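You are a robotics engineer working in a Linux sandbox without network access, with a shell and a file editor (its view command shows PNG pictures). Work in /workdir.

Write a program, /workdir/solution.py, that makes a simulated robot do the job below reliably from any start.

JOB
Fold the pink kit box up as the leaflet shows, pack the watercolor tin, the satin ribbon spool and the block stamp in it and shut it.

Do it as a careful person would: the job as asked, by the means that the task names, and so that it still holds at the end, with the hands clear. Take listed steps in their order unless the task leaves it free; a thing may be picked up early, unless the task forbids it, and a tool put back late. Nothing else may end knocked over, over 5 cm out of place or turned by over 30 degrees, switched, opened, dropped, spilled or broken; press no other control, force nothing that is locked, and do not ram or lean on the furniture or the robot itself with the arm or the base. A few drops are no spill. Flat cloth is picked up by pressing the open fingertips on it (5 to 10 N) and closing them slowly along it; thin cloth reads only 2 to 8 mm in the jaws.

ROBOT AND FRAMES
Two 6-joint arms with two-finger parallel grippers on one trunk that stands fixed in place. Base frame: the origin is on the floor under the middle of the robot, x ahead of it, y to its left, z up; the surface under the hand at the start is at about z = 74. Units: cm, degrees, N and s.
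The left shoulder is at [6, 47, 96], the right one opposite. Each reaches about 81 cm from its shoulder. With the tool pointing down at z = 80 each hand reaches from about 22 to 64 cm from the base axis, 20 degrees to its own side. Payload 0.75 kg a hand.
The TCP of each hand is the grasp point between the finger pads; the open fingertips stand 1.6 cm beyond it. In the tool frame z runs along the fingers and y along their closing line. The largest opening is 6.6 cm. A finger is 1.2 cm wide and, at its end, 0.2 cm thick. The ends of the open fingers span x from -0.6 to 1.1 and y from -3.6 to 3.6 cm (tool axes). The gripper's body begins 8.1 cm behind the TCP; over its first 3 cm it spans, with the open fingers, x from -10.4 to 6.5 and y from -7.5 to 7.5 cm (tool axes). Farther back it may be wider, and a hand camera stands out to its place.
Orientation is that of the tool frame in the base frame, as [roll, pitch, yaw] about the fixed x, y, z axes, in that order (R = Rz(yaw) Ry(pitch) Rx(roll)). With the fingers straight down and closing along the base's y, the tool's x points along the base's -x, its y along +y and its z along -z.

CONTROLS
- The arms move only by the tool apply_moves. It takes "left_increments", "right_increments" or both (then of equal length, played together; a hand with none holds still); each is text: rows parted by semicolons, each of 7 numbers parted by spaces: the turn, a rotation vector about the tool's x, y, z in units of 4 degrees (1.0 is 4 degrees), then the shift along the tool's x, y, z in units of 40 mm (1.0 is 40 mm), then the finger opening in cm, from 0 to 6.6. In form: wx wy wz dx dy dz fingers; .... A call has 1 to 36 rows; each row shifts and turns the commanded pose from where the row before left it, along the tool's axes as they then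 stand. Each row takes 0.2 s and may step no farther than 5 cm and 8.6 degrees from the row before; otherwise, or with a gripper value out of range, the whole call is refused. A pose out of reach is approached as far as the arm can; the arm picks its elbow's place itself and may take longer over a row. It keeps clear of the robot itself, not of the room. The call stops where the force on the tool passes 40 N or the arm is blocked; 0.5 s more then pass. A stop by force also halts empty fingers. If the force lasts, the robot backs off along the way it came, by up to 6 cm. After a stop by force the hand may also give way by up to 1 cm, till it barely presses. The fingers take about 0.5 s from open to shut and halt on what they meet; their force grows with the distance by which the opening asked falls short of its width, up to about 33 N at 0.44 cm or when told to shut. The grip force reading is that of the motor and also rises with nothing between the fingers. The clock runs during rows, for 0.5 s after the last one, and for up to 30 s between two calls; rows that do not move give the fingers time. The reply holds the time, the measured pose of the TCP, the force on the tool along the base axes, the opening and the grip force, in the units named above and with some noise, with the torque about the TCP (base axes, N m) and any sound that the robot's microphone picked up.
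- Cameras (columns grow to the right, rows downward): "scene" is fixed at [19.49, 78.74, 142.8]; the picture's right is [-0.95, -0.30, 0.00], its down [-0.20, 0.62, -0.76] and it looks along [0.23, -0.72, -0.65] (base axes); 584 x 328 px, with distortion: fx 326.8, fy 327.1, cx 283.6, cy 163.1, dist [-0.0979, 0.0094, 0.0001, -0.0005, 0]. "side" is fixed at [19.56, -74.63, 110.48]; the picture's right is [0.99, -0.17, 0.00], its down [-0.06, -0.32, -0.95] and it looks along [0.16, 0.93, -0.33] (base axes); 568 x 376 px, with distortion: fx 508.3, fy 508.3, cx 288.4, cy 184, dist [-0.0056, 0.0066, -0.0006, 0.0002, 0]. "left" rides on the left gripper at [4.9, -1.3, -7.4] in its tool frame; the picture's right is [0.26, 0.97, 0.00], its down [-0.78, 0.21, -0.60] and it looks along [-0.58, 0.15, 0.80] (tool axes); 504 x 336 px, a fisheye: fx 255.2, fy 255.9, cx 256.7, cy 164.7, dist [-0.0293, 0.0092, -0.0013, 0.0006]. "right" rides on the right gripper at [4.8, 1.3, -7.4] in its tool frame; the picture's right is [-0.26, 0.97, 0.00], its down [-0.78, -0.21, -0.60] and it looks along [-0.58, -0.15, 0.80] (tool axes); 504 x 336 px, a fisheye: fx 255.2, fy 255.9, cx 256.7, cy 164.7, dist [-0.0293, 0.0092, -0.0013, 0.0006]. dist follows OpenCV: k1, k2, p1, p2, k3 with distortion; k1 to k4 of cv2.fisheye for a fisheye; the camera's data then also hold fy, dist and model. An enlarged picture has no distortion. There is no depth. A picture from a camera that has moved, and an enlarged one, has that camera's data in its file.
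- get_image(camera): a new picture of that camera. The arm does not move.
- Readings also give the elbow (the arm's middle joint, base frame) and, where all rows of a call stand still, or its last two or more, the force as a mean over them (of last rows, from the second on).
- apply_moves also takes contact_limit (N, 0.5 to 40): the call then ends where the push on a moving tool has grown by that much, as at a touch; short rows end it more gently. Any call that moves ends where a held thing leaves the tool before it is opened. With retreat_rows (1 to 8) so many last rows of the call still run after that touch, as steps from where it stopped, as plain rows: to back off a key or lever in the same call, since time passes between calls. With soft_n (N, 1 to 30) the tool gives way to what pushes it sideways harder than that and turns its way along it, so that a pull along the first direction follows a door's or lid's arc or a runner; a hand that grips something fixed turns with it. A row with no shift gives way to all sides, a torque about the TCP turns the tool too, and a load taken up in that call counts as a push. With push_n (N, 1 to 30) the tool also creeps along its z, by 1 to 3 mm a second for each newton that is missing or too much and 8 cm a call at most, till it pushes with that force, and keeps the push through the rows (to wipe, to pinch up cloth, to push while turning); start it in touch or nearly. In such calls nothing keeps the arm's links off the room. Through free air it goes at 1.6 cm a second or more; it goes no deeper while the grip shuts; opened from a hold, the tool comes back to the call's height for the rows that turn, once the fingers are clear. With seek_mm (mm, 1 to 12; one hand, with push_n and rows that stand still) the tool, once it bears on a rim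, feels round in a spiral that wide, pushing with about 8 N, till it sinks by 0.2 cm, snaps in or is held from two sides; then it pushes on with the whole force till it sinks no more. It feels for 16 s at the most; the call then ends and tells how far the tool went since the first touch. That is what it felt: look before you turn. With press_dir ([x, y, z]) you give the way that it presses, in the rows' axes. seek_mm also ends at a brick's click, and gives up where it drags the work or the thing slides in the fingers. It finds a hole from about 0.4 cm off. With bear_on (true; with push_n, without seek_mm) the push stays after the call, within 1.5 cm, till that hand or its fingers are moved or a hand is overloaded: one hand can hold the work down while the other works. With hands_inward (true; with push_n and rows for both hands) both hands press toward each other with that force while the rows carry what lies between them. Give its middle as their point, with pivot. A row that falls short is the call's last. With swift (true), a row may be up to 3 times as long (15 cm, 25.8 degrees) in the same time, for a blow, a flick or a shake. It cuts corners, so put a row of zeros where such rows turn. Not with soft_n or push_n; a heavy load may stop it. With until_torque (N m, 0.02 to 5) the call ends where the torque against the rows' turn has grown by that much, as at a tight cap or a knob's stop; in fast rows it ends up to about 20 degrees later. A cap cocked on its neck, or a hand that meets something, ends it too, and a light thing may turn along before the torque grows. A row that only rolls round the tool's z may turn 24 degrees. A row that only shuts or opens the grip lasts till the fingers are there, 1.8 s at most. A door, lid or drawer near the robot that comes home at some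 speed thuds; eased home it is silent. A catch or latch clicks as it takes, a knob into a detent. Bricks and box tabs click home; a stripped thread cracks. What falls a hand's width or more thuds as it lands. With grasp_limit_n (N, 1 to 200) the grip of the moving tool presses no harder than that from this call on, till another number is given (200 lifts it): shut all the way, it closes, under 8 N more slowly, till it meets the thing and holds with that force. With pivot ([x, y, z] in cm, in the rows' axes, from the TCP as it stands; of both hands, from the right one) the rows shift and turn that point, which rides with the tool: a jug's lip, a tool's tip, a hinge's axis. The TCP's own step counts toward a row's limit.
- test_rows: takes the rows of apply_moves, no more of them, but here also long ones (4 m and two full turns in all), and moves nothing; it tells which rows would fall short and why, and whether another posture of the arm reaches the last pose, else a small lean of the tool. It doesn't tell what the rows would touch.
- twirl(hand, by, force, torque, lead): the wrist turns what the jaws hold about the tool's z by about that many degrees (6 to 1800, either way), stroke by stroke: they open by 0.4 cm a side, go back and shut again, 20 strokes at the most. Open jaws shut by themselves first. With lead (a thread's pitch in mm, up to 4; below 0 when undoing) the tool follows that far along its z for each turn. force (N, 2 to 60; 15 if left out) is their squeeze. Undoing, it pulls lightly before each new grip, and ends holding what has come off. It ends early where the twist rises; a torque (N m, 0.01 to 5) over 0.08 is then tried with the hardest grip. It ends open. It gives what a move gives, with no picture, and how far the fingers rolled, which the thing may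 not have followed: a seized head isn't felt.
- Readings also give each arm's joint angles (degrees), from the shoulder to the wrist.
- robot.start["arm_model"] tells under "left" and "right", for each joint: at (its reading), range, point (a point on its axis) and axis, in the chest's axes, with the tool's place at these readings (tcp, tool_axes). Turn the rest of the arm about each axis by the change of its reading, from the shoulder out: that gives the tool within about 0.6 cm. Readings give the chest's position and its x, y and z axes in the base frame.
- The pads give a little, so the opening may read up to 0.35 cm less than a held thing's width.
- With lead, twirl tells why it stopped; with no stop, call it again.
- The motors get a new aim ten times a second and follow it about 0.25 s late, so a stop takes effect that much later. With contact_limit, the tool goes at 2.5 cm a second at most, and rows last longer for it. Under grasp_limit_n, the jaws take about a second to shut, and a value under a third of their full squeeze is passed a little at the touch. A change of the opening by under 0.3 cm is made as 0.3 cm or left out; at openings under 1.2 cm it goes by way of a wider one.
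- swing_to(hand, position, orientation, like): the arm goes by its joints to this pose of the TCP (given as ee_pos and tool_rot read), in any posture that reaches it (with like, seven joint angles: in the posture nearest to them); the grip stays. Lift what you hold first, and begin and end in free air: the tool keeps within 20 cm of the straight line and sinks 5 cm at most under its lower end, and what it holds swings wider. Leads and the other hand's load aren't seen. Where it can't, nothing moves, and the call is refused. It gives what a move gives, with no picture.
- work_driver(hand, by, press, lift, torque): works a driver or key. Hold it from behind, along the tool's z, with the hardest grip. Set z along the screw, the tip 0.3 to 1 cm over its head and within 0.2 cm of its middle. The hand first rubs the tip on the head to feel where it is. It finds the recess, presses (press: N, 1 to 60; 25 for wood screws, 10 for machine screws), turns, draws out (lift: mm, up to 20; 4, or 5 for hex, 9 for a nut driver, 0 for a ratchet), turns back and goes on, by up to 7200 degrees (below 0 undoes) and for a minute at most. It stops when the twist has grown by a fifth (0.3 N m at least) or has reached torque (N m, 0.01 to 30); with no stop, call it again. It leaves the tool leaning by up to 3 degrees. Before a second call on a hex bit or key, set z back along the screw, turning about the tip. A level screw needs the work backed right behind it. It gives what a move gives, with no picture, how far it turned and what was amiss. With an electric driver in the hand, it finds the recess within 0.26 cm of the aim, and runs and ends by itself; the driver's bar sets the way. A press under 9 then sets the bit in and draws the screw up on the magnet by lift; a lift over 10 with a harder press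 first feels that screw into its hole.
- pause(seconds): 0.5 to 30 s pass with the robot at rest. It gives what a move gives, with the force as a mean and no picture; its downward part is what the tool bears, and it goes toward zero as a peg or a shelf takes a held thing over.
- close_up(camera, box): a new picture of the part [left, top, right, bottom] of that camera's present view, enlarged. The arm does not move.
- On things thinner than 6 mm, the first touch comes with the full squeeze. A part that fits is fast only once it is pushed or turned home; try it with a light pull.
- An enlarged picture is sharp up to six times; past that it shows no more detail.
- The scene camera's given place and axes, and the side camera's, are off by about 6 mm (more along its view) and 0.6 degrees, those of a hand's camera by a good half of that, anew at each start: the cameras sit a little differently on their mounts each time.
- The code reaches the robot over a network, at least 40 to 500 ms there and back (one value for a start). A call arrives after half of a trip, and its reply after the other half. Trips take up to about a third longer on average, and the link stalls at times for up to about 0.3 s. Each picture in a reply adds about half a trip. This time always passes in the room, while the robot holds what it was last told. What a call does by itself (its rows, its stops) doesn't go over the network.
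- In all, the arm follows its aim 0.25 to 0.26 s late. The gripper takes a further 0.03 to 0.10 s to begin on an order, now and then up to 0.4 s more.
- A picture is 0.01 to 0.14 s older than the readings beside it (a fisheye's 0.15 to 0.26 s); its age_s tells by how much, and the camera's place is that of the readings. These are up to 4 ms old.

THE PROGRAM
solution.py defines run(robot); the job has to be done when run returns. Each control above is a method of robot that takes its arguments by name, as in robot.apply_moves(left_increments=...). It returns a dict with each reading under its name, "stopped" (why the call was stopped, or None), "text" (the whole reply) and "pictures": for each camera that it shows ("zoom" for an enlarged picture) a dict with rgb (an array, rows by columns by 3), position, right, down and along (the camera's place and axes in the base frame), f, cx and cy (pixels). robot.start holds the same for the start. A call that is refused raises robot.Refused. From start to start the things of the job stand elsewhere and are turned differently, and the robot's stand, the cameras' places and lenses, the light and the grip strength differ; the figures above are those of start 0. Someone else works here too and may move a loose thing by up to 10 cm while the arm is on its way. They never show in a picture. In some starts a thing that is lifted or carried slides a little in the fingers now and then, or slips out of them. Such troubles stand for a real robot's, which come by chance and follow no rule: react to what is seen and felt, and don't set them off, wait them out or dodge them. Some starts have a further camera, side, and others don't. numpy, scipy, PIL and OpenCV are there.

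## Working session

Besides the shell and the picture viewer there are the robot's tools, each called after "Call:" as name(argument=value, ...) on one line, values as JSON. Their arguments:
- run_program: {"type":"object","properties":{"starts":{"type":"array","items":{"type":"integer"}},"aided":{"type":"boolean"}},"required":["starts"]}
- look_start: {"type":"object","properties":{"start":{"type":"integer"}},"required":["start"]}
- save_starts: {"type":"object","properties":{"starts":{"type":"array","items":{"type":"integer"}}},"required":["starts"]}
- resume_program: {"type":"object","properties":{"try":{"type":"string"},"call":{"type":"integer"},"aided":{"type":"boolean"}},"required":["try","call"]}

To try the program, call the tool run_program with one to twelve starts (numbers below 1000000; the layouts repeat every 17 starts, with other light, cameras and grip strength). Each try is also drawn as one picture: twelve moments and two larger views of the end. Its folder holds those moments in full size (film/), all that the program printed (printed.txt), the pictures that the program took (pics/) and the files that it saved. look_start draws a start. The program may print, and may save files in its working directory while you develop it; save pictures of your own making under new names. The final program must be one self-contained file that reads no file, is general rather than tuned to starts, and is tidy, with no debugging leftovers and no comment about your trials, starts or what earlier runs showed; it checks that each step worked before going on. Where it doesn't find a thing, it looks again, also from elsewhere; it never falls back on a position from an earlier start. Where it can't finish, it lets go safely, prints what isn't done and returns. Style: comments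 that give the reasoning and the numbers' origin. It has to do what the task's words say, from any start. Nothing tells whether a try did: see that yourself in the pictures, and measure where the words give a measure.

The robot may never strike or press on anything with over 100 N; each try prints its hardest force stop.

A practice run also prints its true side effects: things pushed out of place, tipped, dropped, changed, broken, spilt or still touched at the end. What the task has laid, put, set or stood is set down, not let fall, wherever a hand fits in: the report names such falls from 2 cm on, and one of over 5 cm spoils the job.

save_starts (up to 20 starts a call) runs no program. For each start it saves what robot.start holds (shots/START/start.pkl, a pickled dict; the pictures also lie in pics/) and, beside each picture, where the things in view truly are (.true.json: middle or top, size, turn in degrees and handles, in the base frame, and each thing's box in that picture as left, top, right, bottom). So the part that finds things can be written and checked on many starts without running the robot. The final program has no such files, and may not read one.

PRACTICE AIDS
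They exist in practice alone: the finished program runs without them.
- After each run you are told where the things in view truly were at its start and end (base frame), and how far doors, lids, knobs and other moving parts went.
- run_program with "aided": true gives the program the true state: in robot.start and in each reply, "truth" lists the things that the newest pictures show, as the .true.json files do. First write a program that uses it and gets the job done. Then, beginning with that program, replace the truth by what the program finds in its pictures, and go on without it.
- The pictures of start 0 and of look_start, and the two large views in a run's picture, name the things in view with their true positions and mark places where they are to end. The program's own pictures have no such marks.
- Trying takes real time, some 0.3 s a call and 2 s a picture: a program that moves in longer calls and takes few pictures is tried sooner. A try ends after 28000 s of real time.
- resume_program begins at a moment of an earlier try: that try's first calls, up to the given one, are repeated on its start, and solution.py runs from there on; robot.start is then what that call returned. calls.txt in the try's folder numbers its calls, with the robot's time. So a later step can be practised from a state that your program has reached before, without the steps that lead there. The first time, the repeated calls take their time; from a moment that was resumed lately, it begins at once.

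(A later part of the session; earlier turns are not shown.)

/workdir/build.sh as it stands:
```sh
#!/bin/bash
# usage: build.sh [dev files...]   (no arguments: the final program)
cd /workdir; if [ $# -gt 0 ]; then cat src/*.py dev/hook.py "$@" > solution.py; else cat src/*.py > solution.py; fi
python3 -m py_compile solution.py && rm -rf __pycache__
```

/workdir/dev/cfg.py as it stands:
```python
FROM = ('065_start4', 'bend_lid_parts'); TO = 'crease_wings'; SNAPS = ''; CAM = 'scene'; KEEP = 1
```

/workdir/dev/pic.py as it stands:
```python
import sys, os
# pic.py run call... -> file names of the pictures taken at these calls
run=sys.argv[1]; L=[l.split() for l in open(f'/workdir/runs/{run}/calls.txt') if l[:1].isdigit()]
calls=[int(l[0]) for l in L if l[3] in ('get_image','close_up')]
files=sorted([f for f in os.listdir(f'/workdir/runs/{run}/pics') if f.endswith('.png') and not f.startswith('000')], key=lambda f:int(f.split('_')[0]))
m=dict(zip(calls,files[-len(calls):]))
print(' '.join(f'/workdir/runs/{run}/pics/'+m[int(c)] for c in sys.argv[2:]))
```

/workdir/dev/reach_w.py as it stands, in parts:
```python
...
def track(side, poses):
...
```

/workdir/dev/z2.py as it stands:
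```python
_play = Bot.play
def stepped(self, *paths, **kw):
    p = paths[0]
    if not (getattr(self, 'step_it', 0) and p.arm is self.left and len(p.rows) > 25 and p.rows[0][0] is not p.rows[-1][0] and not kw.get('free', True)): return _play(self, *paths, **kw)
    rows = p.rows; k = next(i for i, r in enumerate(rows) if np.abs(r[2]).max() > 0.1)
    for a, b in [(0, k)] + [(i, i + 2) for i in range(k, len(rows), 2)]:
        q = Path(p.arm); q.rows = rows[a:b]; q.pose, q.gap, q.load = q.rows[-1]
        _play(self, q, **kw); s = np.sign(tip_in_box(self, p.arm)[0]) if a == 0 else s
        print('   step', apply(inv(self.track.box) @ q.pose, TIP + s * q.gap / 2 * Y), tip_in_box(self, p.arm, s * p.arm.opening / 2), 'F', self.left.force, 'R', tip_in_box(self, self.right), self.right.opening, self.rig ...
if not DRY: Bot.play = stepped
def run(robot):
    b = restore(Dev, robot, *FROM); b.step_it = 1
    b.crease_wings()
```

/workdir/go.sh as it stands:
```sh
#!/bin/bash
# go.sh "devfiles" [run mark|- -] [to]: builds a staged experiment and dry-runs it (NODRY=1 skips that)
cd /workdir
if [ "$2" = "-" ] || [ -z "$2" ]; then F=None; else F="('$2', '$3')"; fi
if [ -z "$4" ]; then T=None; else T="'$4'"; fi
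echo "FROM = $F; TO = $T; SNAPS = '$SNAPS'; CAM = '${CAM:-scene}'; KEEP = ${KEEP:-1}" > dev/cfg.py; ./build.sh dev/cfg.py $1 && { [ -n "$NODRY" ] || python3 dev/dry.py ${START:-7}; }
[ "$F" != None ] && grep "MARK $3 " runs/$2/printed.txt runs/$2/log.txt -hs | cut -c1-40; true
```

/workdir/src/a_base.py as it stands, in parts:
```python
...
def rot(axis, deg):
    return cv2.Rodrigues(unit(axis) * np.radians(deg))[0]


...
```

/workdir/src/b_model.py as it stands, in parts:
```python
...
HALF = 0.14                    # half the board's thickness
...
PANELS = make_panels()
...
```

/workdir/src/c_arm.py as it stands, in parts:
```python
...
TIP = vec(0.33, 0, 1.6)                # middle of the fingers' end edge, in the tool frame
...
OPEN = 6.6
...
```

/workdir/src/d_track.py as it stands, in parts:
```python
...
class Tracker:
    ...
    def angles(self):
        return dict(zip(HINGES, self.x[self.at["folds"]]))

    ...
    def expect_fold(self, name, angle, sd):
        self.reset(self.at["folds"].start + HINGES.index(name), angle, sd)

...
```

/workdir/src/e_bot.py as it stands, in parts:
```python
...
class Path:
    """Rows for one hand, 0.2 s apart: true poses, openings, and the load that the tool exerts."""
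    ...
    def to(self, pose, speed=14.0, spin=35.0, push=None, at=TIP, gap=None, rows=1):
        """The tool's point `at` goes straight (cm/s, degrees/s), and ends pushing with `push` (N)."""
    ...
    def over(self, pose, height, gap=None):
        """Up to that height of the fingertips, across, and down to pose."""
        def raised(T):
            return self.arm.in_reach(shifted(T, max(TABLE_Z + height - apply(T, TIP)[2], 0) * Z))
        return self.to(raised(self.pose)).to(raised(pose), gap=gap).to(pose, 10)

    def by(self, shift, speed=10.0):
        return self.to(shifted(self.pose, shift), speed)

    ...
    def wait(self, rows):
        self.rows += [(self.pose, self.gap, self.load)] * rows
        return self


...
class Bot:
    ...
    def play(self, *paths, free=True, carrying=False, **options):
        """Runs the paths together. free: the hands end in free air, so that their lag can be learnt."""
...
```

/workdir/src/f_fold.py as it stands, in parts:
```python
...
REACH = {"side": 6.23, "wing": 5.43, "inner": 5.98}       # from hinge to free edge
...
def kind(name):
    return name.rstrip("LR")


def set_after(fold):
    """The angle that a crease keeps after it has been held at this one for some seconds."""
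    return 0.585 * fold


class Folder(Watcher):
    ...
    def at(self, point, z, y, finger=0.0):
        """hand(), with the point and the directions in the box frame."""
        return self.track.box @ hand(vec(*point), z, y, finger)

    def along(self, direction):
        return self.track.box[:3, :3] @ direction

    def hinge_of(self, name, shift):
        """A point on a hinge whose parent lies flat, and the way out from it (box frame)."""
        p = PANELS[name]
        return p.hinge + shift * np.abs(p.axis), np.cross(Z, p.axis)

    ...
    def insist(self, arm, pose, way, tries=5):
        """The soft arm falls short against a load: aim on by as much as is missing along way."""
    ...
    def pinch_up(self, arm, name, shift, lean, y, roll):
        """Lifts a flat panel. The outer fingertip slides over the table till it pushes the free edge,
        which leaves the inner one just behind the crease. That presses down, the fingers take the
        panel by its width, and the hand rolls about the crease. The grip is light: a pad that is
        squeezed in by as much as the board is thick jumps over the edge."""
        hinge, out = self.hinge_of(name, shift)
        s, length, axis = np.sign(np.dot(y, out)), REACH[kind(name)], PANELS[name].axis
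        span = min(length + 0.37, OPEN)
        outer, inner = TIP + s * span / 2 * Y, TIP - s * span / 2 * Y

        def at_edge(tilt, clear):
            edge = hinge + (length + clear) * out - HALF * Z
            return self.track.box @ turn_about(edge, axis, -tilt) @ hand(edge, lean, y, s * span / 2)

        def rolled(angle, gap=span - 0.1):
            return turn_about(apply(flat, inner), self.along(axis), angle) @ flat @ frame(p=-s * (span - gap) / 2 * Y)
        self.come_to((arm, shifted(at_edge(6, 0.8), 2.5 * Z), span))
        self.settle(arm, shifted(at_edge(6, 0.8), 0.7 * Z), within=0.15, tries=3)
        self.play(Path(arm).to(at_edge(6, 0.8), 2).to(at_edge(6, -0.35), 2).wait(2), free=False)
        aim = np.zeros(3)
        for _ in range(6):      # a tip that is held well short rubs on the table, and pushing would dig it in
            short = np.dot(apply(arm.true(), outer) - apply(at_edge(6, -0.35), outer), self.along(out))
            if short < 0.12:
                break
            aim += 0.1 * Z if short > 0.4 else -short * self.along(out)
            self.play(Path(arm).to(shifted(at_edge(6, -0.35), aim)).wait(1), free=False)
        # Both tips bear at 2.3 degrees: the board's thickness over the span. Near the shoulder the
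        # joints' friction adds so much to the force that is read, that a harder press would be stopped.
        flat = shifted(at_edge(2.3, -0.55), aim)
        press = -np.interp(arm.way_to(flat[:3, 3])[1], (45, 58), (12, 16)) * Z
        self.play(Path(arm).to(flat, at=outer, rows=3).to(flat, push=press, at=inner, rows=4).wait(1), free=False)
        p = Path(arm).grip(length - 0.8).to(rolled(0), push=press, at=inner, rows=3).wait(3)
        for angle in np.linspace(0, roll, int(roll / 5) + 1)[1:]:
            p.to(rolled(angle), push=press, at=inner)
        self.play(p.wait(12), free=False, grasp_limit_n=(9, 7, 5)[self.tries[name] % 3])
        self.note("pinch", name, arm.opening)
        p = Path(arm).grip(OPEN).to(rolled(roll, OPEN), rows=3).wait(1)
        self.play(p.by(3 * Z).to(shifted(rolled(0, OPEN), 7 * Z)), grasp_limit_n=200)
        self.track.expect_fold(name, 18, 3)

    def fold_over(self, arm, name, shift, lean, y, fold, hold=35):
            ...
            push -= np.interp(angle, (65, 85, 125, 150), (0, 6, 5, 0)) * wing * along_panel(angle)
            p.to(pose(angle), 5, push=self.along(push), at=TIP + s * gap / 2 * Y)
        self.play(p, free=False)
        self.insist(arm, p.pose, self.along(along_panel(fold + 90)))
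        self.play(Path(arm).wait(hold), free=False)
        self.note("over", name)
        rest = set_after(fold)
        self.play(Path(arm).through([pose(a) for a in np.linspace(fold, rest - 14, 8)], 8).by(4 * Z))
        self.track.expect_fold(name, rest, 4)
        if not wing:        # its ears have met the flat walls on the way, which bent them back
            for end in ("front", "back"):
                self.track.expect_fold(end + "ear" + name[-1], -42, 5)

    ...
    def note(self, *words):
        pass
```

Call:
resume_program(try="065_start4", call=268, aided=true)

```text
start 4: the program ran to its end; ended at 712 s after 59 calls; force stops 0; side effects: kit box front is still touched; kit box inner is still touched; picture: runs/068_start4/film.png
truly, at the start (base frame, cm): pink kit box middle [40.0, 17.1, 74.1], turned -1.0 degrees; watercolor tin middle [35.5, -28.4, 74.8], turned -122.0 degrees; pink kit box inside top [40.0, 17.3, 74.3], turned -1.0 degrees; satin ribbon spool middle [40.8, -12.3, 74.8], turned 35.0 degrees; block stamp middle [59.0, -21.4, 74.8], turned 18.0 degrees; pink kit box left front ear middle [28.0, 7.0, 74.1], turned to -0.0 degrees (shut 90.0, open 0.0); pink kit box left side middle [28.2, 17.3, 74.1], turned to -0.0 degrees (shut 90.0, open 0.0); pink kit box front wall middle [39.8, 6.3, 74.1], turned to -0.0 degrees (shut 90.0, open 0.0); pink kit box inner wall middle [39.7, -0.7, 74.1], turned to -0.0 degrees (shut 90.0, open 0.0); pink kit box wall top middle [39.7, 2.8, 74.1], turned to -0.0 degrees (shut 90.0, open 0.0); pink kit box left back ear middle [28.4, 27.6, 74.1], turned to 0.0 degrees (shut 90.0, open 0.0); pink kit box back wall middle [40.2, 27.9, 74.1], turned to -0.0 degrees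 (shut 90.0, open 0.0); pink kit box right front ear middle [51.6, 6.6, 74.1], turned to -0.0 degrees (shut 90.0, open 0.0); pink kit box right side middle [51.8, 16.9, 74.1], turned to -0.0 degrees (shut 90.0, open 0.0); pink kit box left lid wing middle [29.8, 38.8, 74.1], turned to 0.0 degrees (shut 90.0, open 0.0); pink kit box right back ear middle [52.0, 27.1, 74.1], turned to 0.0 degrees (shut 90.0, open 0.0)
truly, at the end (base frame, cm): pink kit box middle [39.9, 4.6, 74.1], turned -3.0 degrees; watercolor tin middle [35.5, -28.4, 74.8], turned -122.0 degrees; pink kit box inside top [39.9, 4.7, 74.3], turned -3.0 degrees; satin ribbon spool middle [46.9, -23.8, 74.8], turned 35.0 degrees; block stamp middle [59.0, -21.4, 74.8], turned 18.0 degrees; pink kit box front wall middle [39.5, -3.1, 77.3], turned to 90.0 degrees (shut 90.0, open 0.0); pink kit box inner wall middle [39.6, -2.4, 77.4], turned to 97.7 degrees (shut 90.0, open 0.0); pink kit box wall top middle [39.6, -2.7, 80.5], turned to 82.6 degrees (shut 90.0, open 0.0); pink kit box left front ear middle [33.9, -2.5, 77.3], turned to 89.6 degrees (shut 90.0, open 0.0); pink kit box right front ear middle [45.2, -3.0, 77.2], turned to 89.6 degrees (shut 90.0, open 0.0); pink kit box left lid wing middle [32.8, 26.2, 77.4], turned to 91.6 degrees (shut 90.0, open 0.0); pink kit box left side middle [31.3, 5.0, 77.3], turned to 90.9 degrees (shut 90.0, open 0.0); pink kit box right side middle [48.5, 4.2, 77.3], turned to 91.2 degrees (shut 90.0, open 0.0); pink kit box lid middle [40.9, 25.7, 75.0], turned to -0.7 degrees (shut 90.0, open 0.0); pink kit box lid flap middle [41.3, 34.1, 77.8], turned to 56.0 degrees (shut 90.0, open 0.0); pink kit box left back ear middle [34.6, 12.2, 77.3], turned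 to 88.9 degrees (shut 90.0, open 0.0)
truly, parts that move: pink kit box left front ear turns from 90 (shut) to 0 (open) degrees: -0 at the start, -0 to 89.6 on the way, 89.6 at the end; pink kit box left side turns from 90 (shut) to 0 (open) degrees: -0 at the start, -0 to 90.9 on the way, 90.9 at the end; pink kit box front wall turns from 90 (shut) to 0 (open) degrees: -0 at the start, -0 to 90 on the way, 90 at the end; pink kit box inner wall turns from 90 (shut) to 0 (open) degrees: -0 at the start, -0 to 98.9 on the way, 97.7 at the end; pink kit box wall top turns from 90 (shut) to 0 (open) degrees: -0 at the start, -0 to 82.6 on the way, 82.6 at the end; pink kit box left back ear turns from 90 (shut) to 0 (open) degrees: 0 at the start, 0 to 89.2 on the way, 88.9 at the end; pink kit box back wall turns from 90 (shut) to 0 (open) degrees: -0 at the start, -0 to 6 on the way, 1.8 at the end; pink kit box right front ear turns from 90 (shut) to 0 (open) degrees: -0 at the start, -0 to 89.6 on the way, 89.6 at the end
```

```bash
cd /workdir; cat runs/068_start4/log.txt | cut -c1-190; grep -A8 "MARK bend_lid_parts" runs/065_start{2,13,16}/{printed,log}.txt -hs | grep -v "^--" | cut -c1-150
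```

```text
   . over wingR box [39.0, 5.1, 74.1] 3.0 tilt 0 sideL=90.9 frontearL=89.6 backearL=89.2? sideR=91.2 frontearR=89.6 backearR=87.6? front=89.7 rim=81.6 inner=98.7 back=35.4? wingL=60.0 wingR=
   see[276] 0.71 [39.0, 5.0] 3.0 err [ 0.34 -0.31 -0.22] lid=-1.5 wingR=80.1 !! backearL 83 not 89
   . over wingR box [39.0, 5.0, 74.1] 3.0 tilt 0 back=0.2 lid=-0.2 wingR=165.2
   see[284] 0.52 [38.9, 5.0] 3.0 err [ 0.45 -0.4  -0.95] back=6.0? lid=-1.1 wingR=90.3 !! backearL 83 not 89, wingR 83 not 90
Trouble: the fold wingR does not stay
   TROUBLE at call 284 box [38.9, 5.0, 74.1] 3.0 tilt 0 
   left tip [ 8.68 23.21  7.58] gap 2.97 F [ 0.2  0.3 -6.9] q [ 36.  20. 123. -84.  27.  21.]
   right tip [-0.2 -7.3  1.1] gap 0.9 F [ 2.   2.7 12.7] q [52. 56. 56.  5. 70. 51.]
   see[298] 0.81 [38.9, 5.0] 3.0 err [ 0.35 -0.48 -0.31] inner=97.9 wingR=89.3 !! backearL 77 not 89
   see[302] 0.74 [38.9, 5.0] 3.0 err [ 0.38 -0.46 -0.29]  !! backearL 77 not 89
   see[312] 0.83 [39.8, 5.5] 1.0 err [ 0.38 -0.51 -0.77]  !! backearL 77 not 89
   . over wingL box [39.9, 4.7, 74.1] -2.0 tilt 0 rim=82.6 back=-0.0 lid=-0.0 wingL=152.2
   see[319] 0.89 [39.8, 4.6] -2.0 err [ 0.42 -0.41 -0.66] back=1.8? lid=-1.2 wingL=79.1 !! backearL 77 not 89
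   . over wingL box [39.9, 4.6, 74.1] -3.0 tilt 0 lid=-0.4 wingL=161.6 wingR=85.2
   see[327] 0.67 [39.9, 4.6] -3.0 err [ 0.39 -0.52 -0.62] wingL=91.6 !! backearL 77 not 89, flap 66 not 56
MARK crease_wings call 327 t=710.4 box [39.9, 4.6, 74.1] -3.0 tilt 0 
MARK bend_lid_parts call 322 t=628.4 box [40.3, 5.2, 74.1] -1.0 tilt 0 
   . over wingR box [40.2, 5.2, 74.2] -1.0 tilt 0 lid=0.0 wingR=164.0
   see[329] 0.81 [40.2, 5.2] -1.0 err [ 0.1  -0.26  0.41] wingR=97.1  
   . over wingL box [40.2, 5.2, 74.2] -1.0 tilt 0 wingL=161.9
   see[335] 0.85 [40.2, 5.2] -1.0 err [ 0.11 -0.18  0.38] wingL=96.0  
MARK crease_wings call 335 t=666.7 box [40.2, 5.2, 74.2] -1.0 tilt 0 
   . hooked back box [40.2, 4.9, 75.9] 0.0 tilt 11 
   . raised back box [40.1, 4.9, 74.2] -1.0 tilt 0 lid=7.4
   see[345] 0.85 [40.1, 4.9] -1.0 err [ 0.1  -0.15  0.36] lid=0.2  
MARK bend_lid_parts call 379 t=851.9 box [40.5, 4.9, 74.1] 0.0 tilt 0 
   . over wingR box [40.5, 4.9, 74.1] 0.0 tilt 0 lid=-0.0 wingR=170.5
   see[386] 0.81 [40.5, 4.9] 0.0 err [ 0.16 -0.21 -0.2 ] wingR=101.4  
   . over wingL box [40.5, 4.9, 74.1] 0.0 tilt 0 wingL=164.1
   see[392] 0.82 [40.5, 4.9] 0.0 err [ 0.18 -0.17 -0.38] wingL=97.5 !! wingL 91 not 98
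MARK crease_wings call 392 t=894.2 box [40.5, 4.9, 74.2] 0.0 tilt 0 
   . hooked back box [40.5, 4.7, 75.7] 0.0 tilt 11 
   . raised back box [40.5, 4.8, 74.2] 0.0 tilt 0 lid=7.4
   see[402] 0.84 [40.5, 4.8] 0.0 err [ 0.18 -0.12 -0.56] lid=0.2  
MARK bend_lid_parts call 267 t=585.5 box [40.0, 4.9, 74.1] -1.0 tilt 0 
   . over wingR box [40.0, 4.9, 74.2] -1.0 tilt 0 lid=0.0 wingR=166.8
   see[274] 0.96 [40.0, 4.9] -1.0 err [ 0.03 -0.25 -0.45] wingR=98.9  
   . over wingL box [40.0, 4.9, 74.2] -1.0 tilt 0 wingL=162.2
   see[280] 0.92 [40.0, 4.9] -1.0 err [ 0.04 -0.21 -0.57] wingL=96.2 !! wingL 90 not 96
MARK crease_wings call 280 t=626.1 box [40.0, 4.9, 74.2] -1.0 tilt 0 
   . hooked back box [39.9, 4.6, 75.9] -1.0 tilt 11 
   . raised back box [40.0, 4.8, 74.2] -1.0 tilt 0 sideR=90.5 lid=7.3
   see[290] 0.92 [40.0, 4.8] -1.0 err [ 0.04 -0.24 -0.78] lid=0.2  
```

```bash
cd /workdir; NODRY=1 ./go.sh "dev/z1.py dev/z2.py" 065_start4 bend_lid_parts crease_wings; python3 dev/pic.py 068_start4 283 284
```

```text
MARK bend_lid_parts call 268 t=566.9 boxTraceback (most recent call last):
  File "/workdir/dev/pic.py", line 7, in <module>
    print(' '.join(f'/workdir/runs/{run}/pics/'+m[int(c)] for c in sys.argv[2:]))
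          ~~~~~~~~^^^^^^^^^^^^^^^^^^^^^^^^^^^^^^^^^^^^^^^^^^^^^^^^^^^^^^^^^^^^^^
  File "/workdir/dev/pic.py", line 7, in <genexpr>
    print(' '.join(f'/workdir/runs/{run}/pics/'+m[int(c)] for c in sys.argv[2:]))
                                                ~^^^^^^^^
KeyError: 283
```

Call:
resume_program(try="065_start4", call=268, aided=true)

```text
start 4: the program crashed; ended at 621 s after 28 calls; force stops 0; side effects: kit box front is still touched; kit box inner is still touched; kit box right dust is still touched; picture: runs/069_start4/film.png
truly, at the start (base frame, cm): pink kit box middle [40.0, 17.1, 74.1], turned -1.0 degrees; watercolor tin middle [35.5, -28.4, 74.8], turned -122.0 degrees; pink kit box inside top [40.0, 17.3, 74.3], turned -1.0 degrees; satin ribbon spool middle [40.8, -12.3, 74.8], turned 35.0 degrees; block stamp middle [59.0, -21.4, 74.8], turned 18.0 degrees; pink kit box left front ear middle [28.0, 7.0, 74.1], turned to -0.0 degrees (shut 90.0, open 0.0); pink kit box left side middle [28.2, 17.3, 74.1], turned to -0.0 degrees (shut 90.0, open 0.0); pink kit box front wall middle [39.8, 6.3, 74.1], turned to -0.0 degrees (shut 90.0, open 0.0); pink kit box inner wall middle [39.7, -0.7, 74.1], turned to -0.0 degrees (shut 90.0, open 0.0); pink kit box wall top middle [39.7, 2.8, 74.1], turned to -0.0 degrees (shut 90.0, open 0.0); pink kit box left back ear middle [28.4, 27.6, 74.1], turned to 0.0 degrees (shut 90.0, open 0.0); pink kit box back wall middle [40.2, 27.9, 74.1], turned to -0.0 degrees (shut 90.0, open 0.0); pink kit box right front ear middle [51.6, 6.6, 74.1], turned to -0.0 degrees (shut 90.0, open 0.0); pink kit box right side middle [51.8, 16.9, 74.1], turned to -0.0 degrees (shut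 90.0, open 0.0); pink kit box left lid wing middle [29.8, 38.8, 74.1], turned to 0.0 degrees (shut 90.0, open 0.0); pink kit box right back ear middle [52.0, 27.1, 74.1], turned to 0.0 degrees (shut 90.0, open 0.0)
truly, at the end (base frame, cm): pink kit box middle [38.8, 4.9, 74.1], turned 4.0 degrees; watercolor tin middle [35.5, -28.4, 74.8], turned -122.0 degrees; pink kit box inside top [38.8, 5.1, 74.3], turned 4.0 degrees; satin ribbon spool middle [46.9, -23.8, 74.8], turned 35.0 degrees; block stamp middle [59.0, -21.4, 74.8], turned 18.0 degrees; pink kit box front wall middle [39.4, -2.7, 77.3], turned to 90.0 degrees (shut 90.0, open 0.0); pink kit box inner wall middle [39.3, -2.1, 77.4], turned to 98.6 degrees (shut 90.0, open 0.0); pink kit box wall top middle [39.3, -2.4, 80.5], turned to 81.8 degrees (shut 90.0, open 0.0); pink kit box right lid wing middle [45.3, 26.6, 78.0], turned to 91.5 degrees (shut 90.0, open 0.0); pink kit box right front ear middle [45.0, -2.0, 77.2], turned to 89.6 degrees (shut 90.0, open 0.0); pink kit box lid middle [37.2, 25.9, 75.6], turned to -0.6 degrees (shut 90.0, open 0.0); pink kit box right side middle [47.3, 5.6, 77.3], turned to 91.2 degrees (shut 90.0, open 0.0); pink kit box lid flap middle [36.5, 34.2, 78.8], turned to 56.1 degrees (shut 90.0, open 0.0); pink kit box left side middle [30.2, 4.3, 77.3], turned to 90.9 degrees (shut 90.0, open 0.0); pink kit box right back ear middle [43.8, 12.8, 77.2], turned to 87.6 degrees (shut 90.0, open 0.0); pink kit box left back ear middle [32.6, 11.8, 77.3], turned to 89.1 degrees (shut 90.0, open 0.0)
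truly, parts that move: pink kit box left front ear turns from 90 (shut) to 0 (open) degrees: -0 at the start, -0 to 89.7 on the way, 89.6 at the end; pink kit box left side turns from 90 (shut) to 0 (open) degrees: -0 at the start, -0 to 90.9 on the way, 90.9 at the end; pink kit box front wall turns from 90 (shut) to 0 (open) degrees: -0 at the start, -0 to 90.1 on the way, 90 at the end; pink kit box inner wall turns from 90 (shut) to 0 (open) degrees: -0 at the start, -0 to 98.9 on the way, 98.6 at the end; pink kit box wall top turns from 90 (shut) to 0 (open) degrees: -0 at the start, -0 to 81.8 on the way, 81.8 at the end; pink kit box left back ear turns from 90 (shut) to 0 (open) degrees: 0 at the start, 0 to 89.2 on the way, 89.1 at the end; pink kit box back wall turns from 90 (shut) to 0 (open) degrees: -0 at the start, -0 to 6.7 on the way, 6.7 at the end; pink kit box right front ear turns from 90 (shut) to 0 (open) degrees: -0 at the start, -0 to 89.7 on the way, 89.6 at the end
Traceback (most recent call last):
  File "solution.py", line 2149, in run
    b.crease_wings()
    ~~~~~~~~~~~~~~^^
  File "solution.py", line 1921, in crease_wings
    self.bend(self.left, name, 88, self.fold_over, 2.1, leaning(0, Y), X, 160)
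    ~~~~~~~~~^^^^^^^^^^^^^^^^^^^^^^^^^^^^^^^^^^^^^^^^^^^^^^^^^^^^^^^^^^^^^^^^^
  File "solution.py", line 1840, in bend
    self.see(arm, **{name: (min(before, 0) - 7, least + 15)})
    ~~~~~~~~^^^^^^^^^^^^^^^^^^^^^^^^^^^^^^^^^^^^^^^^^^^^^^^^^
  File "solution.py", line 1050, in see
    raise Trouble("the box cannot be made out")
<run_path>.Trouble: the box cannot be made out
```

```bash
cd /workdir; cat runs/069_start4/log.txt | sed -E 's/ F \[[^]]*\] R/ R/; s/ tilt 0//; s/ 0\.9[0-9]? \[[^]]*\]//' | cut -c1-170
```

```text
   step [12.3  23.1   3.85] [12.16 22.71  4.09] R [-0.36 -7.49  1.48] [39.3, 5.2, 74.1] 1.0 sideL=90.9 frontearL=89.6 backearL=89.2? sideR=91.2 frontearR=89.6 backearR=87
   step [10.93 23.1   4.16] [10.7  22.79  4.09] R [-0.37 -7.5   1.45] [39.3, 5.2, 74.1] 2.0 back=1.2 wingR=65.4
   step [ 9.9  23.1   4.61] [ 9.48 22.86  4.17] R [-0.44 -7.63  1.3 ] [39.0, 5.1, 74.1] 3.0 back=-0.0 lid=0.0 wingR=68.7
   step [ 8.72 23.1   4.72] [ 8.39 22.91  4.41] R [-0.5  -7.71  1.21] [38.9, 5.0, 74.1] 4.0 wingR=76.0
   step [ 7.51 23.1   4.5 ] [ 7.4  22.87  4.58] R [-0.5  -7.71  1.2 ] [38.9, 5.0, 74.1] 4.0 wingR=86.7
   step [ 6.38 23.1   4.  ] [ 6.3  22.87  3.97] R [-0.5  -7.71  1.19] [38.9, 5.0, 74.1] 4.0 wingR=102.9
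   step [ 5.61 23.1   3.4 ] [ 5.24 22.91  3.26] R [-0.5  -7.71  1.18] [38.9, 5.0, 74.1] 4.0 wingR=115.0
   step [ 5.24 23.1   2.99] [ 5.   22.88  2.94] R [-0.51 -7.71  1.18] [38.9, 5.0, 74.1] 4.0 wingR=117.4
   step [ 4.96 23.1   2.6 ] [ 4.87 22.86  2.68] R [-0.5  -7.72  1.17] [38.9, 5.0, 74.1] 4.0 wingR=120.7
   step [ 4.73 23.1   2.17] [ 4.39 22.81  2.1 ] R [-0.5  -7.72  1.17] [38.9, 5.0, 74.1] 4.0 wingR=135.0
   step [ 4.56 23.1   1.73] [ 3.96 22.79  1.58] R [-0.5  -7.72  1.16] [38.9, 5.0, 74.1] 4.0 wingR=148.0
   step [ 4.48 23.1   1.51] [ 3.83 22.78  1.26] R [-0.5  -7.72  1.16] [38.9, 5.0, 74.1] 4.0 wingR=154.9
   . over wingR box [38.8, 5.0, 74.1] 4.0 
   see[288] 0.69 [38.8, 5.0] 4.0 err [ 0.4  -0.45 -0.25] lid=-1.6 wingR=74.3 !! backearL 83 not 89
   . over wingR box [38.8, 4.9, 74.1] 4.0 lid=-0.6 wingR=165.8
   see[296] 0.42 [38.8, 4.9] 4.0 err [ 0.32 -0.47 -2.65] back=6.7? wingR=91.5 !! backearL 83 not 89
```

```bash
cd /workdir; python3 - <<'E'
s=open('src/f_fold.py').read()
a=s.index("        hinge, out = self.hinge_of(name, shift)\n        s, length, wing")
b=s.index("        self.track.expect_fold(name, rest, 4)\n        if not wing")
s=s[:a]+'''        hinge, out = self.hinge_of(name, shift)
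        s, length, wing = np.sign(np.dot(y, out)), REACH[kind(name)], kind(name) == "wing"
        start, rest = self.track.angles[name], set_after(fold)

        def along_panel(angle):
            return rot(PANELS[name].axis, angle) @ out

        def pose(angle, tilted, clear=0.0):
            tilt, gap = (np.interp(angle, (60, 85, 125, 160), (25, 45, 45, 8)), 3) if tilted else (0, OPEN)
            bite = np.interp(angle, (60, 125, 160), (0.9, 1.1, 1.4)) if tilted else 1.4
            tip = length * along_panel(angle) + HALF * along_panel(angle - 90) - bite * along_panel(max(angle, 90 + tilt))
            tip[2] = max(tip[2], -0.05)
            pose = self.at(hinge + tip + clear * out, rot(PANELS[name].axis, tilt) @ lean, y, s * gap / 2)
            return dict(pose=pose, gap=gap, at=TIP + s * gap / 2 * Y)
        first = pose(start, wing, 0.9)
        p = Path(arm).over(first["pose"], 9, gap=first["gap"])
        for angle in np.linspace(start, fold, int((fold - start) / 7) + 2):
            push = -4 * out if angle < 55 and not wing else np.interp(angle, (120, 155), (1.5, 5)) * along_panel(angle + 90)
            push -= np.interp(angle, (65, 85, 125, 150), (0, 6, 5, 0)) * wing * along_panel(angle)
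            p.to(**pose(angle, wing), speed=5, push=self.along(push))
        self.play(p, free=False)
        self.insist(arm, p.pose, self.along(along_panel(fold + 90)))
        self.play(Path(arm).wait(hold), free=False)
        self.note("over", name)
        p = Path(arm).to(**pose(fold, False), rows=4 * wing)
        for angle in np.linspace(fold, rest - 14, 8):
            p.to(**pose(angle, False), speed=8)
        self.play(p.by(4 * Z))
'''+s[b:]
open('src/f_fold.py','w').write(s)
E
SKIP=none START=4 ./go.sh "dev/z1.py" 065_start4 bend_lid_parts crease_wings; cat dev/pic.py; cat dev/v3.py
```

```text
  !! bend:1843/fold_over:1345 step -26.9 left row 21/40 q [ 32.  27. 119. -82.  22.  16.]
  !! bend:1843/fold_over:1345 box 0.2 wingR left row 20/32 q [ 23.  45.  88.  16.  92. -74.]
dry ok: 7 moves, 41 s
MARK bend_lid_parts call 268 t=566.9 box
import sys, os
# pic.py run call... -> file names of the pictures taken at these calls
run=sys.argv[1]; L=[l.split() for l in open(f'/workdir/runs/{run}/calls.txt') if l[:1].isdigit()]
calls=[int(l[0]) for l in L if l[3] in ('get_image','close_up')]
files=sorted([f for f in os.listdir(f'/workdir/runs/{run}/pics') if f.endswith('.png') and not f.startswith('000')], key=lambda f:int(f.split('_')[0]))
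m=dict(zip(calls,files[-len(calls):]))
print(' '.join(f'/workdir/runs/{run}/pics/'+m[int(c)] for c in sys.argv[2:]))
"""Replays a saved see(): file, then fold=angle priors, then ?fold for a scan of that fold."""
from common import *
import time
g=load_all(); globals().update({k:v for k,v in g.items() if not k.startswith('__')})
def load_see(f):
    vs,d=pickle.load(open(f,'rb')); TRUTH.clear(); b=_load(Packer,d)
    return [_view(v['name'],v,b) for v in vs],b
def draw(views,t,path):
    ims=[]
    for v in views:
        im=v.rgb[...,::-1].copy(); k=760/im.shape[1]; im=cv2.resize(im,None,fx=k,fy=k,interpolation=cv2.INTER_CUBIC)
        e=Edges(v,t.camera(v)[0],t.box,t.angles); d,f=e.find(1+3*e.sd)
        for p,ok in zip(e.px,f): cv2.circle(im,tuple(np.round(((p+0.5)*k-0.5)*4).astype(int)),6,(0,200,0) if ok else (255,0,0),-1,shift=2)
        ims.append(cv2.copyMakeBorder(im,0,max(560-im.shape[0],0),0,0,0)[:560,:760])
    ims+=[0*ims[0]]*(len(ims)%2)
    cv2.imwrite(path,np.vstack([np.hstack(ims[i:i+2]) for i in range(0,len(ims),2)]))
if __name__=='__main__':
    views,b=load_see(sys.argv[1]); print([ (v.name,v.w,v.h) for v in views]); print('true',' '.join('%s=%.0f%s'%(n,TRUTH[n]['now'],'?'*('old' in TRUTH[n])) for n in HINGES if n in TRUTH))
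    for a in sys.argv[2:]:
        if '=' in a: n,v=a.split('='); b.track.expect_fold(n,float(v),5)
    t0=time.time(); best=b.track.fitted(views); print('fit %.2fs share %.2f score %.0f'%(time.time()-t0,best.share(),best.score()),' '.join('%s=%.0f'%x for x in best.angles.items()))
    for a in sys.argv[2:]:
        if a[0]=='?':
            n=a[1:]; out=[]
            for angle in range(-49,106,14):
                t=b.track.copy(); t.place_box(best.box,0.8,2.5); t.expect_fold(n,angle,6); t=t.fitted(views)
                m=t.met[MOVED_BY[t.panel,HINGES.index(n)]>0]; out.append('%d>%.0f:%.0f(%d/%d)'%(angle,t.angles[n],t.score(),m.sum(),len(m)))
            print(n,' '.join(out))
    draw(views,best,'/workdir/pics/m.png')
```

Call:
resume_program(try="065_start4", call=268, aided=true)

```text
start 4: the program ran to its end; ended at 611 s after 14 calls; force stops 0; side effects: kit box front is still touched; kit box inner is still touched; picture: runs/070_start4/film.png
truly, at the start (base frame, cm): pink kit box middle [40.0, 17.1, 74.1], turned -1.0 degrees; watercolor tin middle [35.5, -28.4, 74.8], turned -122.0 degrees; pink kit box inside top [40.0, 17.3, 74.3], turned -1.0 degrees; satin ribbon spool middle [40.8, -12.3, 74.8], turned 35.0 degrees; block stamp middle [59.0, -21.4, 74.8], turned 18.0 degrees; pink kit box left front ear middle [28.0, 7.0, 74.1], turned to -0.0 degrees (shut 90.0, open 0.0); pink kit box left side middle [28.2, 17.3, 74.1], turned to -0.0 degrees (shut 90.0, open 0.0); pink kit box front wall middle [39.8, 6.3, 74.1], turned to -0.0 degrees (shut 90.0, open 0.0); pink kit box inner wall middle [39.7, -0.7, 74.1], turned to -0.0 degrees (shut 90.0, open 0.0); pink kit box wall top middle [39.7, 2.8, 74.1], turned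 to -0.0 degrees (shut 90.0, open 0.0); pink kit box left back ear middle [28.4, 27.6, 74.1], turned to 0.0 degrees (shut 90.0, open 0.0); pink kit box back wall middle [40.2, 27.9, 74.1], turned to -0.0 degrees (shut 90.0, open 0.0); pink kit box right front ear middle [51.6, 6.6, 74.1], turned to -0.0 degrees (shut 90.0, open 0.0); pink kit box right side middle [51.8, 16.9, 74.1], turned to -0.0 degrees (shut 90.0, open 0.0); pink kit box left lid wing middle [29.8, 38.8, 74.1], turned to 0.0 degrees (shut 90.0, open 0.0); pink kit box right back ear middle [52.0, 27.1, 74.1], turned to 0.0 degrees (shut 90.0, open 0.0)
truly, at the end (base frame, cm): pink kit box middle [39.2, 4.8, 74.1], turned 1.0 degrees; watercolor tin middle [35.5, -28.4, 74.8], turned -122.0 degrees; pink kit box inside top [39.1, 5.0, 74.3], turned 1.0 degrees; satin ribbon spool middle [46.9, -23.8, 74.8], turned 35.0 degrees; block stamp middle [59.0, -21.4, 74.8], turned 18.0 degrees; pink kit box front wall middle [39.3, -2.9, 77.3], turned to 90.0 degrees (shut 90.0, open 0.0); pink kit box inner wall middle [39.3, -2.2, 77.4], turned to 98.6 degrees (shut 90.0, open 0.0); pink kit box wall top middle [39.3, -2.5, 80.5], turned to 81.7 degrees (shut 90.0, open 0.0); pink kit box right front ear middle [45.0, -2.4, 77.2], turned to 89.6 degrees (shut 90.0, open 0.0); pink kit box left lid wing middle [30.5, 26.0, 77.0], turned to 91.9 degrees (shut 90.0, open 0.0); pink kit box right side middle [47.7, 5.0, 77.3], turned to 91.2 degrees (shut 90.0, open 0.0); pink kit box left side middle [30.6, 4.6, 77.3], turned to 90.9 degrees (shut 90.0, open 0.0); pink kit box lid middle [38.6, 25.9, 74.6], turned to -0.4 degrees (shut 90.0, open 0.0); pink kit box lid flap middle [38.4, 34.5, 77.0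], turned to 56.1 degrees (shut 90.0, open 0.0); pink kit box left back ear middle [33.3, 12.0, 77.3], turned to 89.1 degrees (shut 90.0, open 0.0); pink kit box right back ear middle [44.6, 12.4, 77.2], turned to 87.6 degrees (shut 90.0, open 0.0)
truly, parts that move: pink kit box left front ear turns from 90 (shut) to 0 (open) degrees: -0 at the start, -0 to 89.6 on the way, 89.6 at the end; pink kit box left side turns from 90 (shut) to 0 (open) degrees: -0 at the start, -0 to 90.9 on the way, 90.9 at the end; pink kit box front wall turns from 90 (shut) to 0 (open) degrees: -0 at the start, -0 to 90 on the way, 90 at the end; pink kit box inner wall turns from 90 (shut) to 0 (open) degrees: -0 at the start, -0 to 98.9 on the way, 98.6 at the end; pink kit box wall top turns from 90 (shut) to 0 (open) degrees: -0 at the start, -0 to 81.7 on the way, 81.7 at the end; pink kit box left back ear turns from 90 (shut) to 0 (open) degrees: 0 at the start, 0 to 89.2 on the way, 89.1 at the end; pink kit box back wall turns from 90 (shut) to 0 (open) degrees: -0 at the start, -0 to -0 on the way, -0 at the end; pink kit box right front ear turns from 90 (shut) to 0 (open) degrees: -0 at the start, -0 to 89.6 on the way, 89.6 at the end
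```

```bash
cd /workdir; cat runs/070_start4/log.txt | cut -c1-170
```

```text
   . over wingR box [39.0, 5.1, 74.1] 3.0 tilt 0 sideL=90.9 frontearL=89.6 backearL=89.2? sideR=91.2 frontearR=89.6 backearR=87.6? front=89.7 rim=81.7 inner=98.7 wingL=60
   see[276] 0.71 [38.8, 5.0] 4.0 err [ 0.39 -0.5   0.02] wingR=94.4 !! backearL 83 not 89
   . over wingL box [39.0, 4.9, 74.1] 3.0 tilt 0 wingL=155.2
   see[282] 0.83 [39.2, 4.8] 1.0 err [ 0.34 -0.48 -0.07] wingL=91.9 !! backearL 82 not 89
MARK crease_wings call 282 t=609.9 box [39.2, 4.8, 74.1] 1.0 tilt 0 
```

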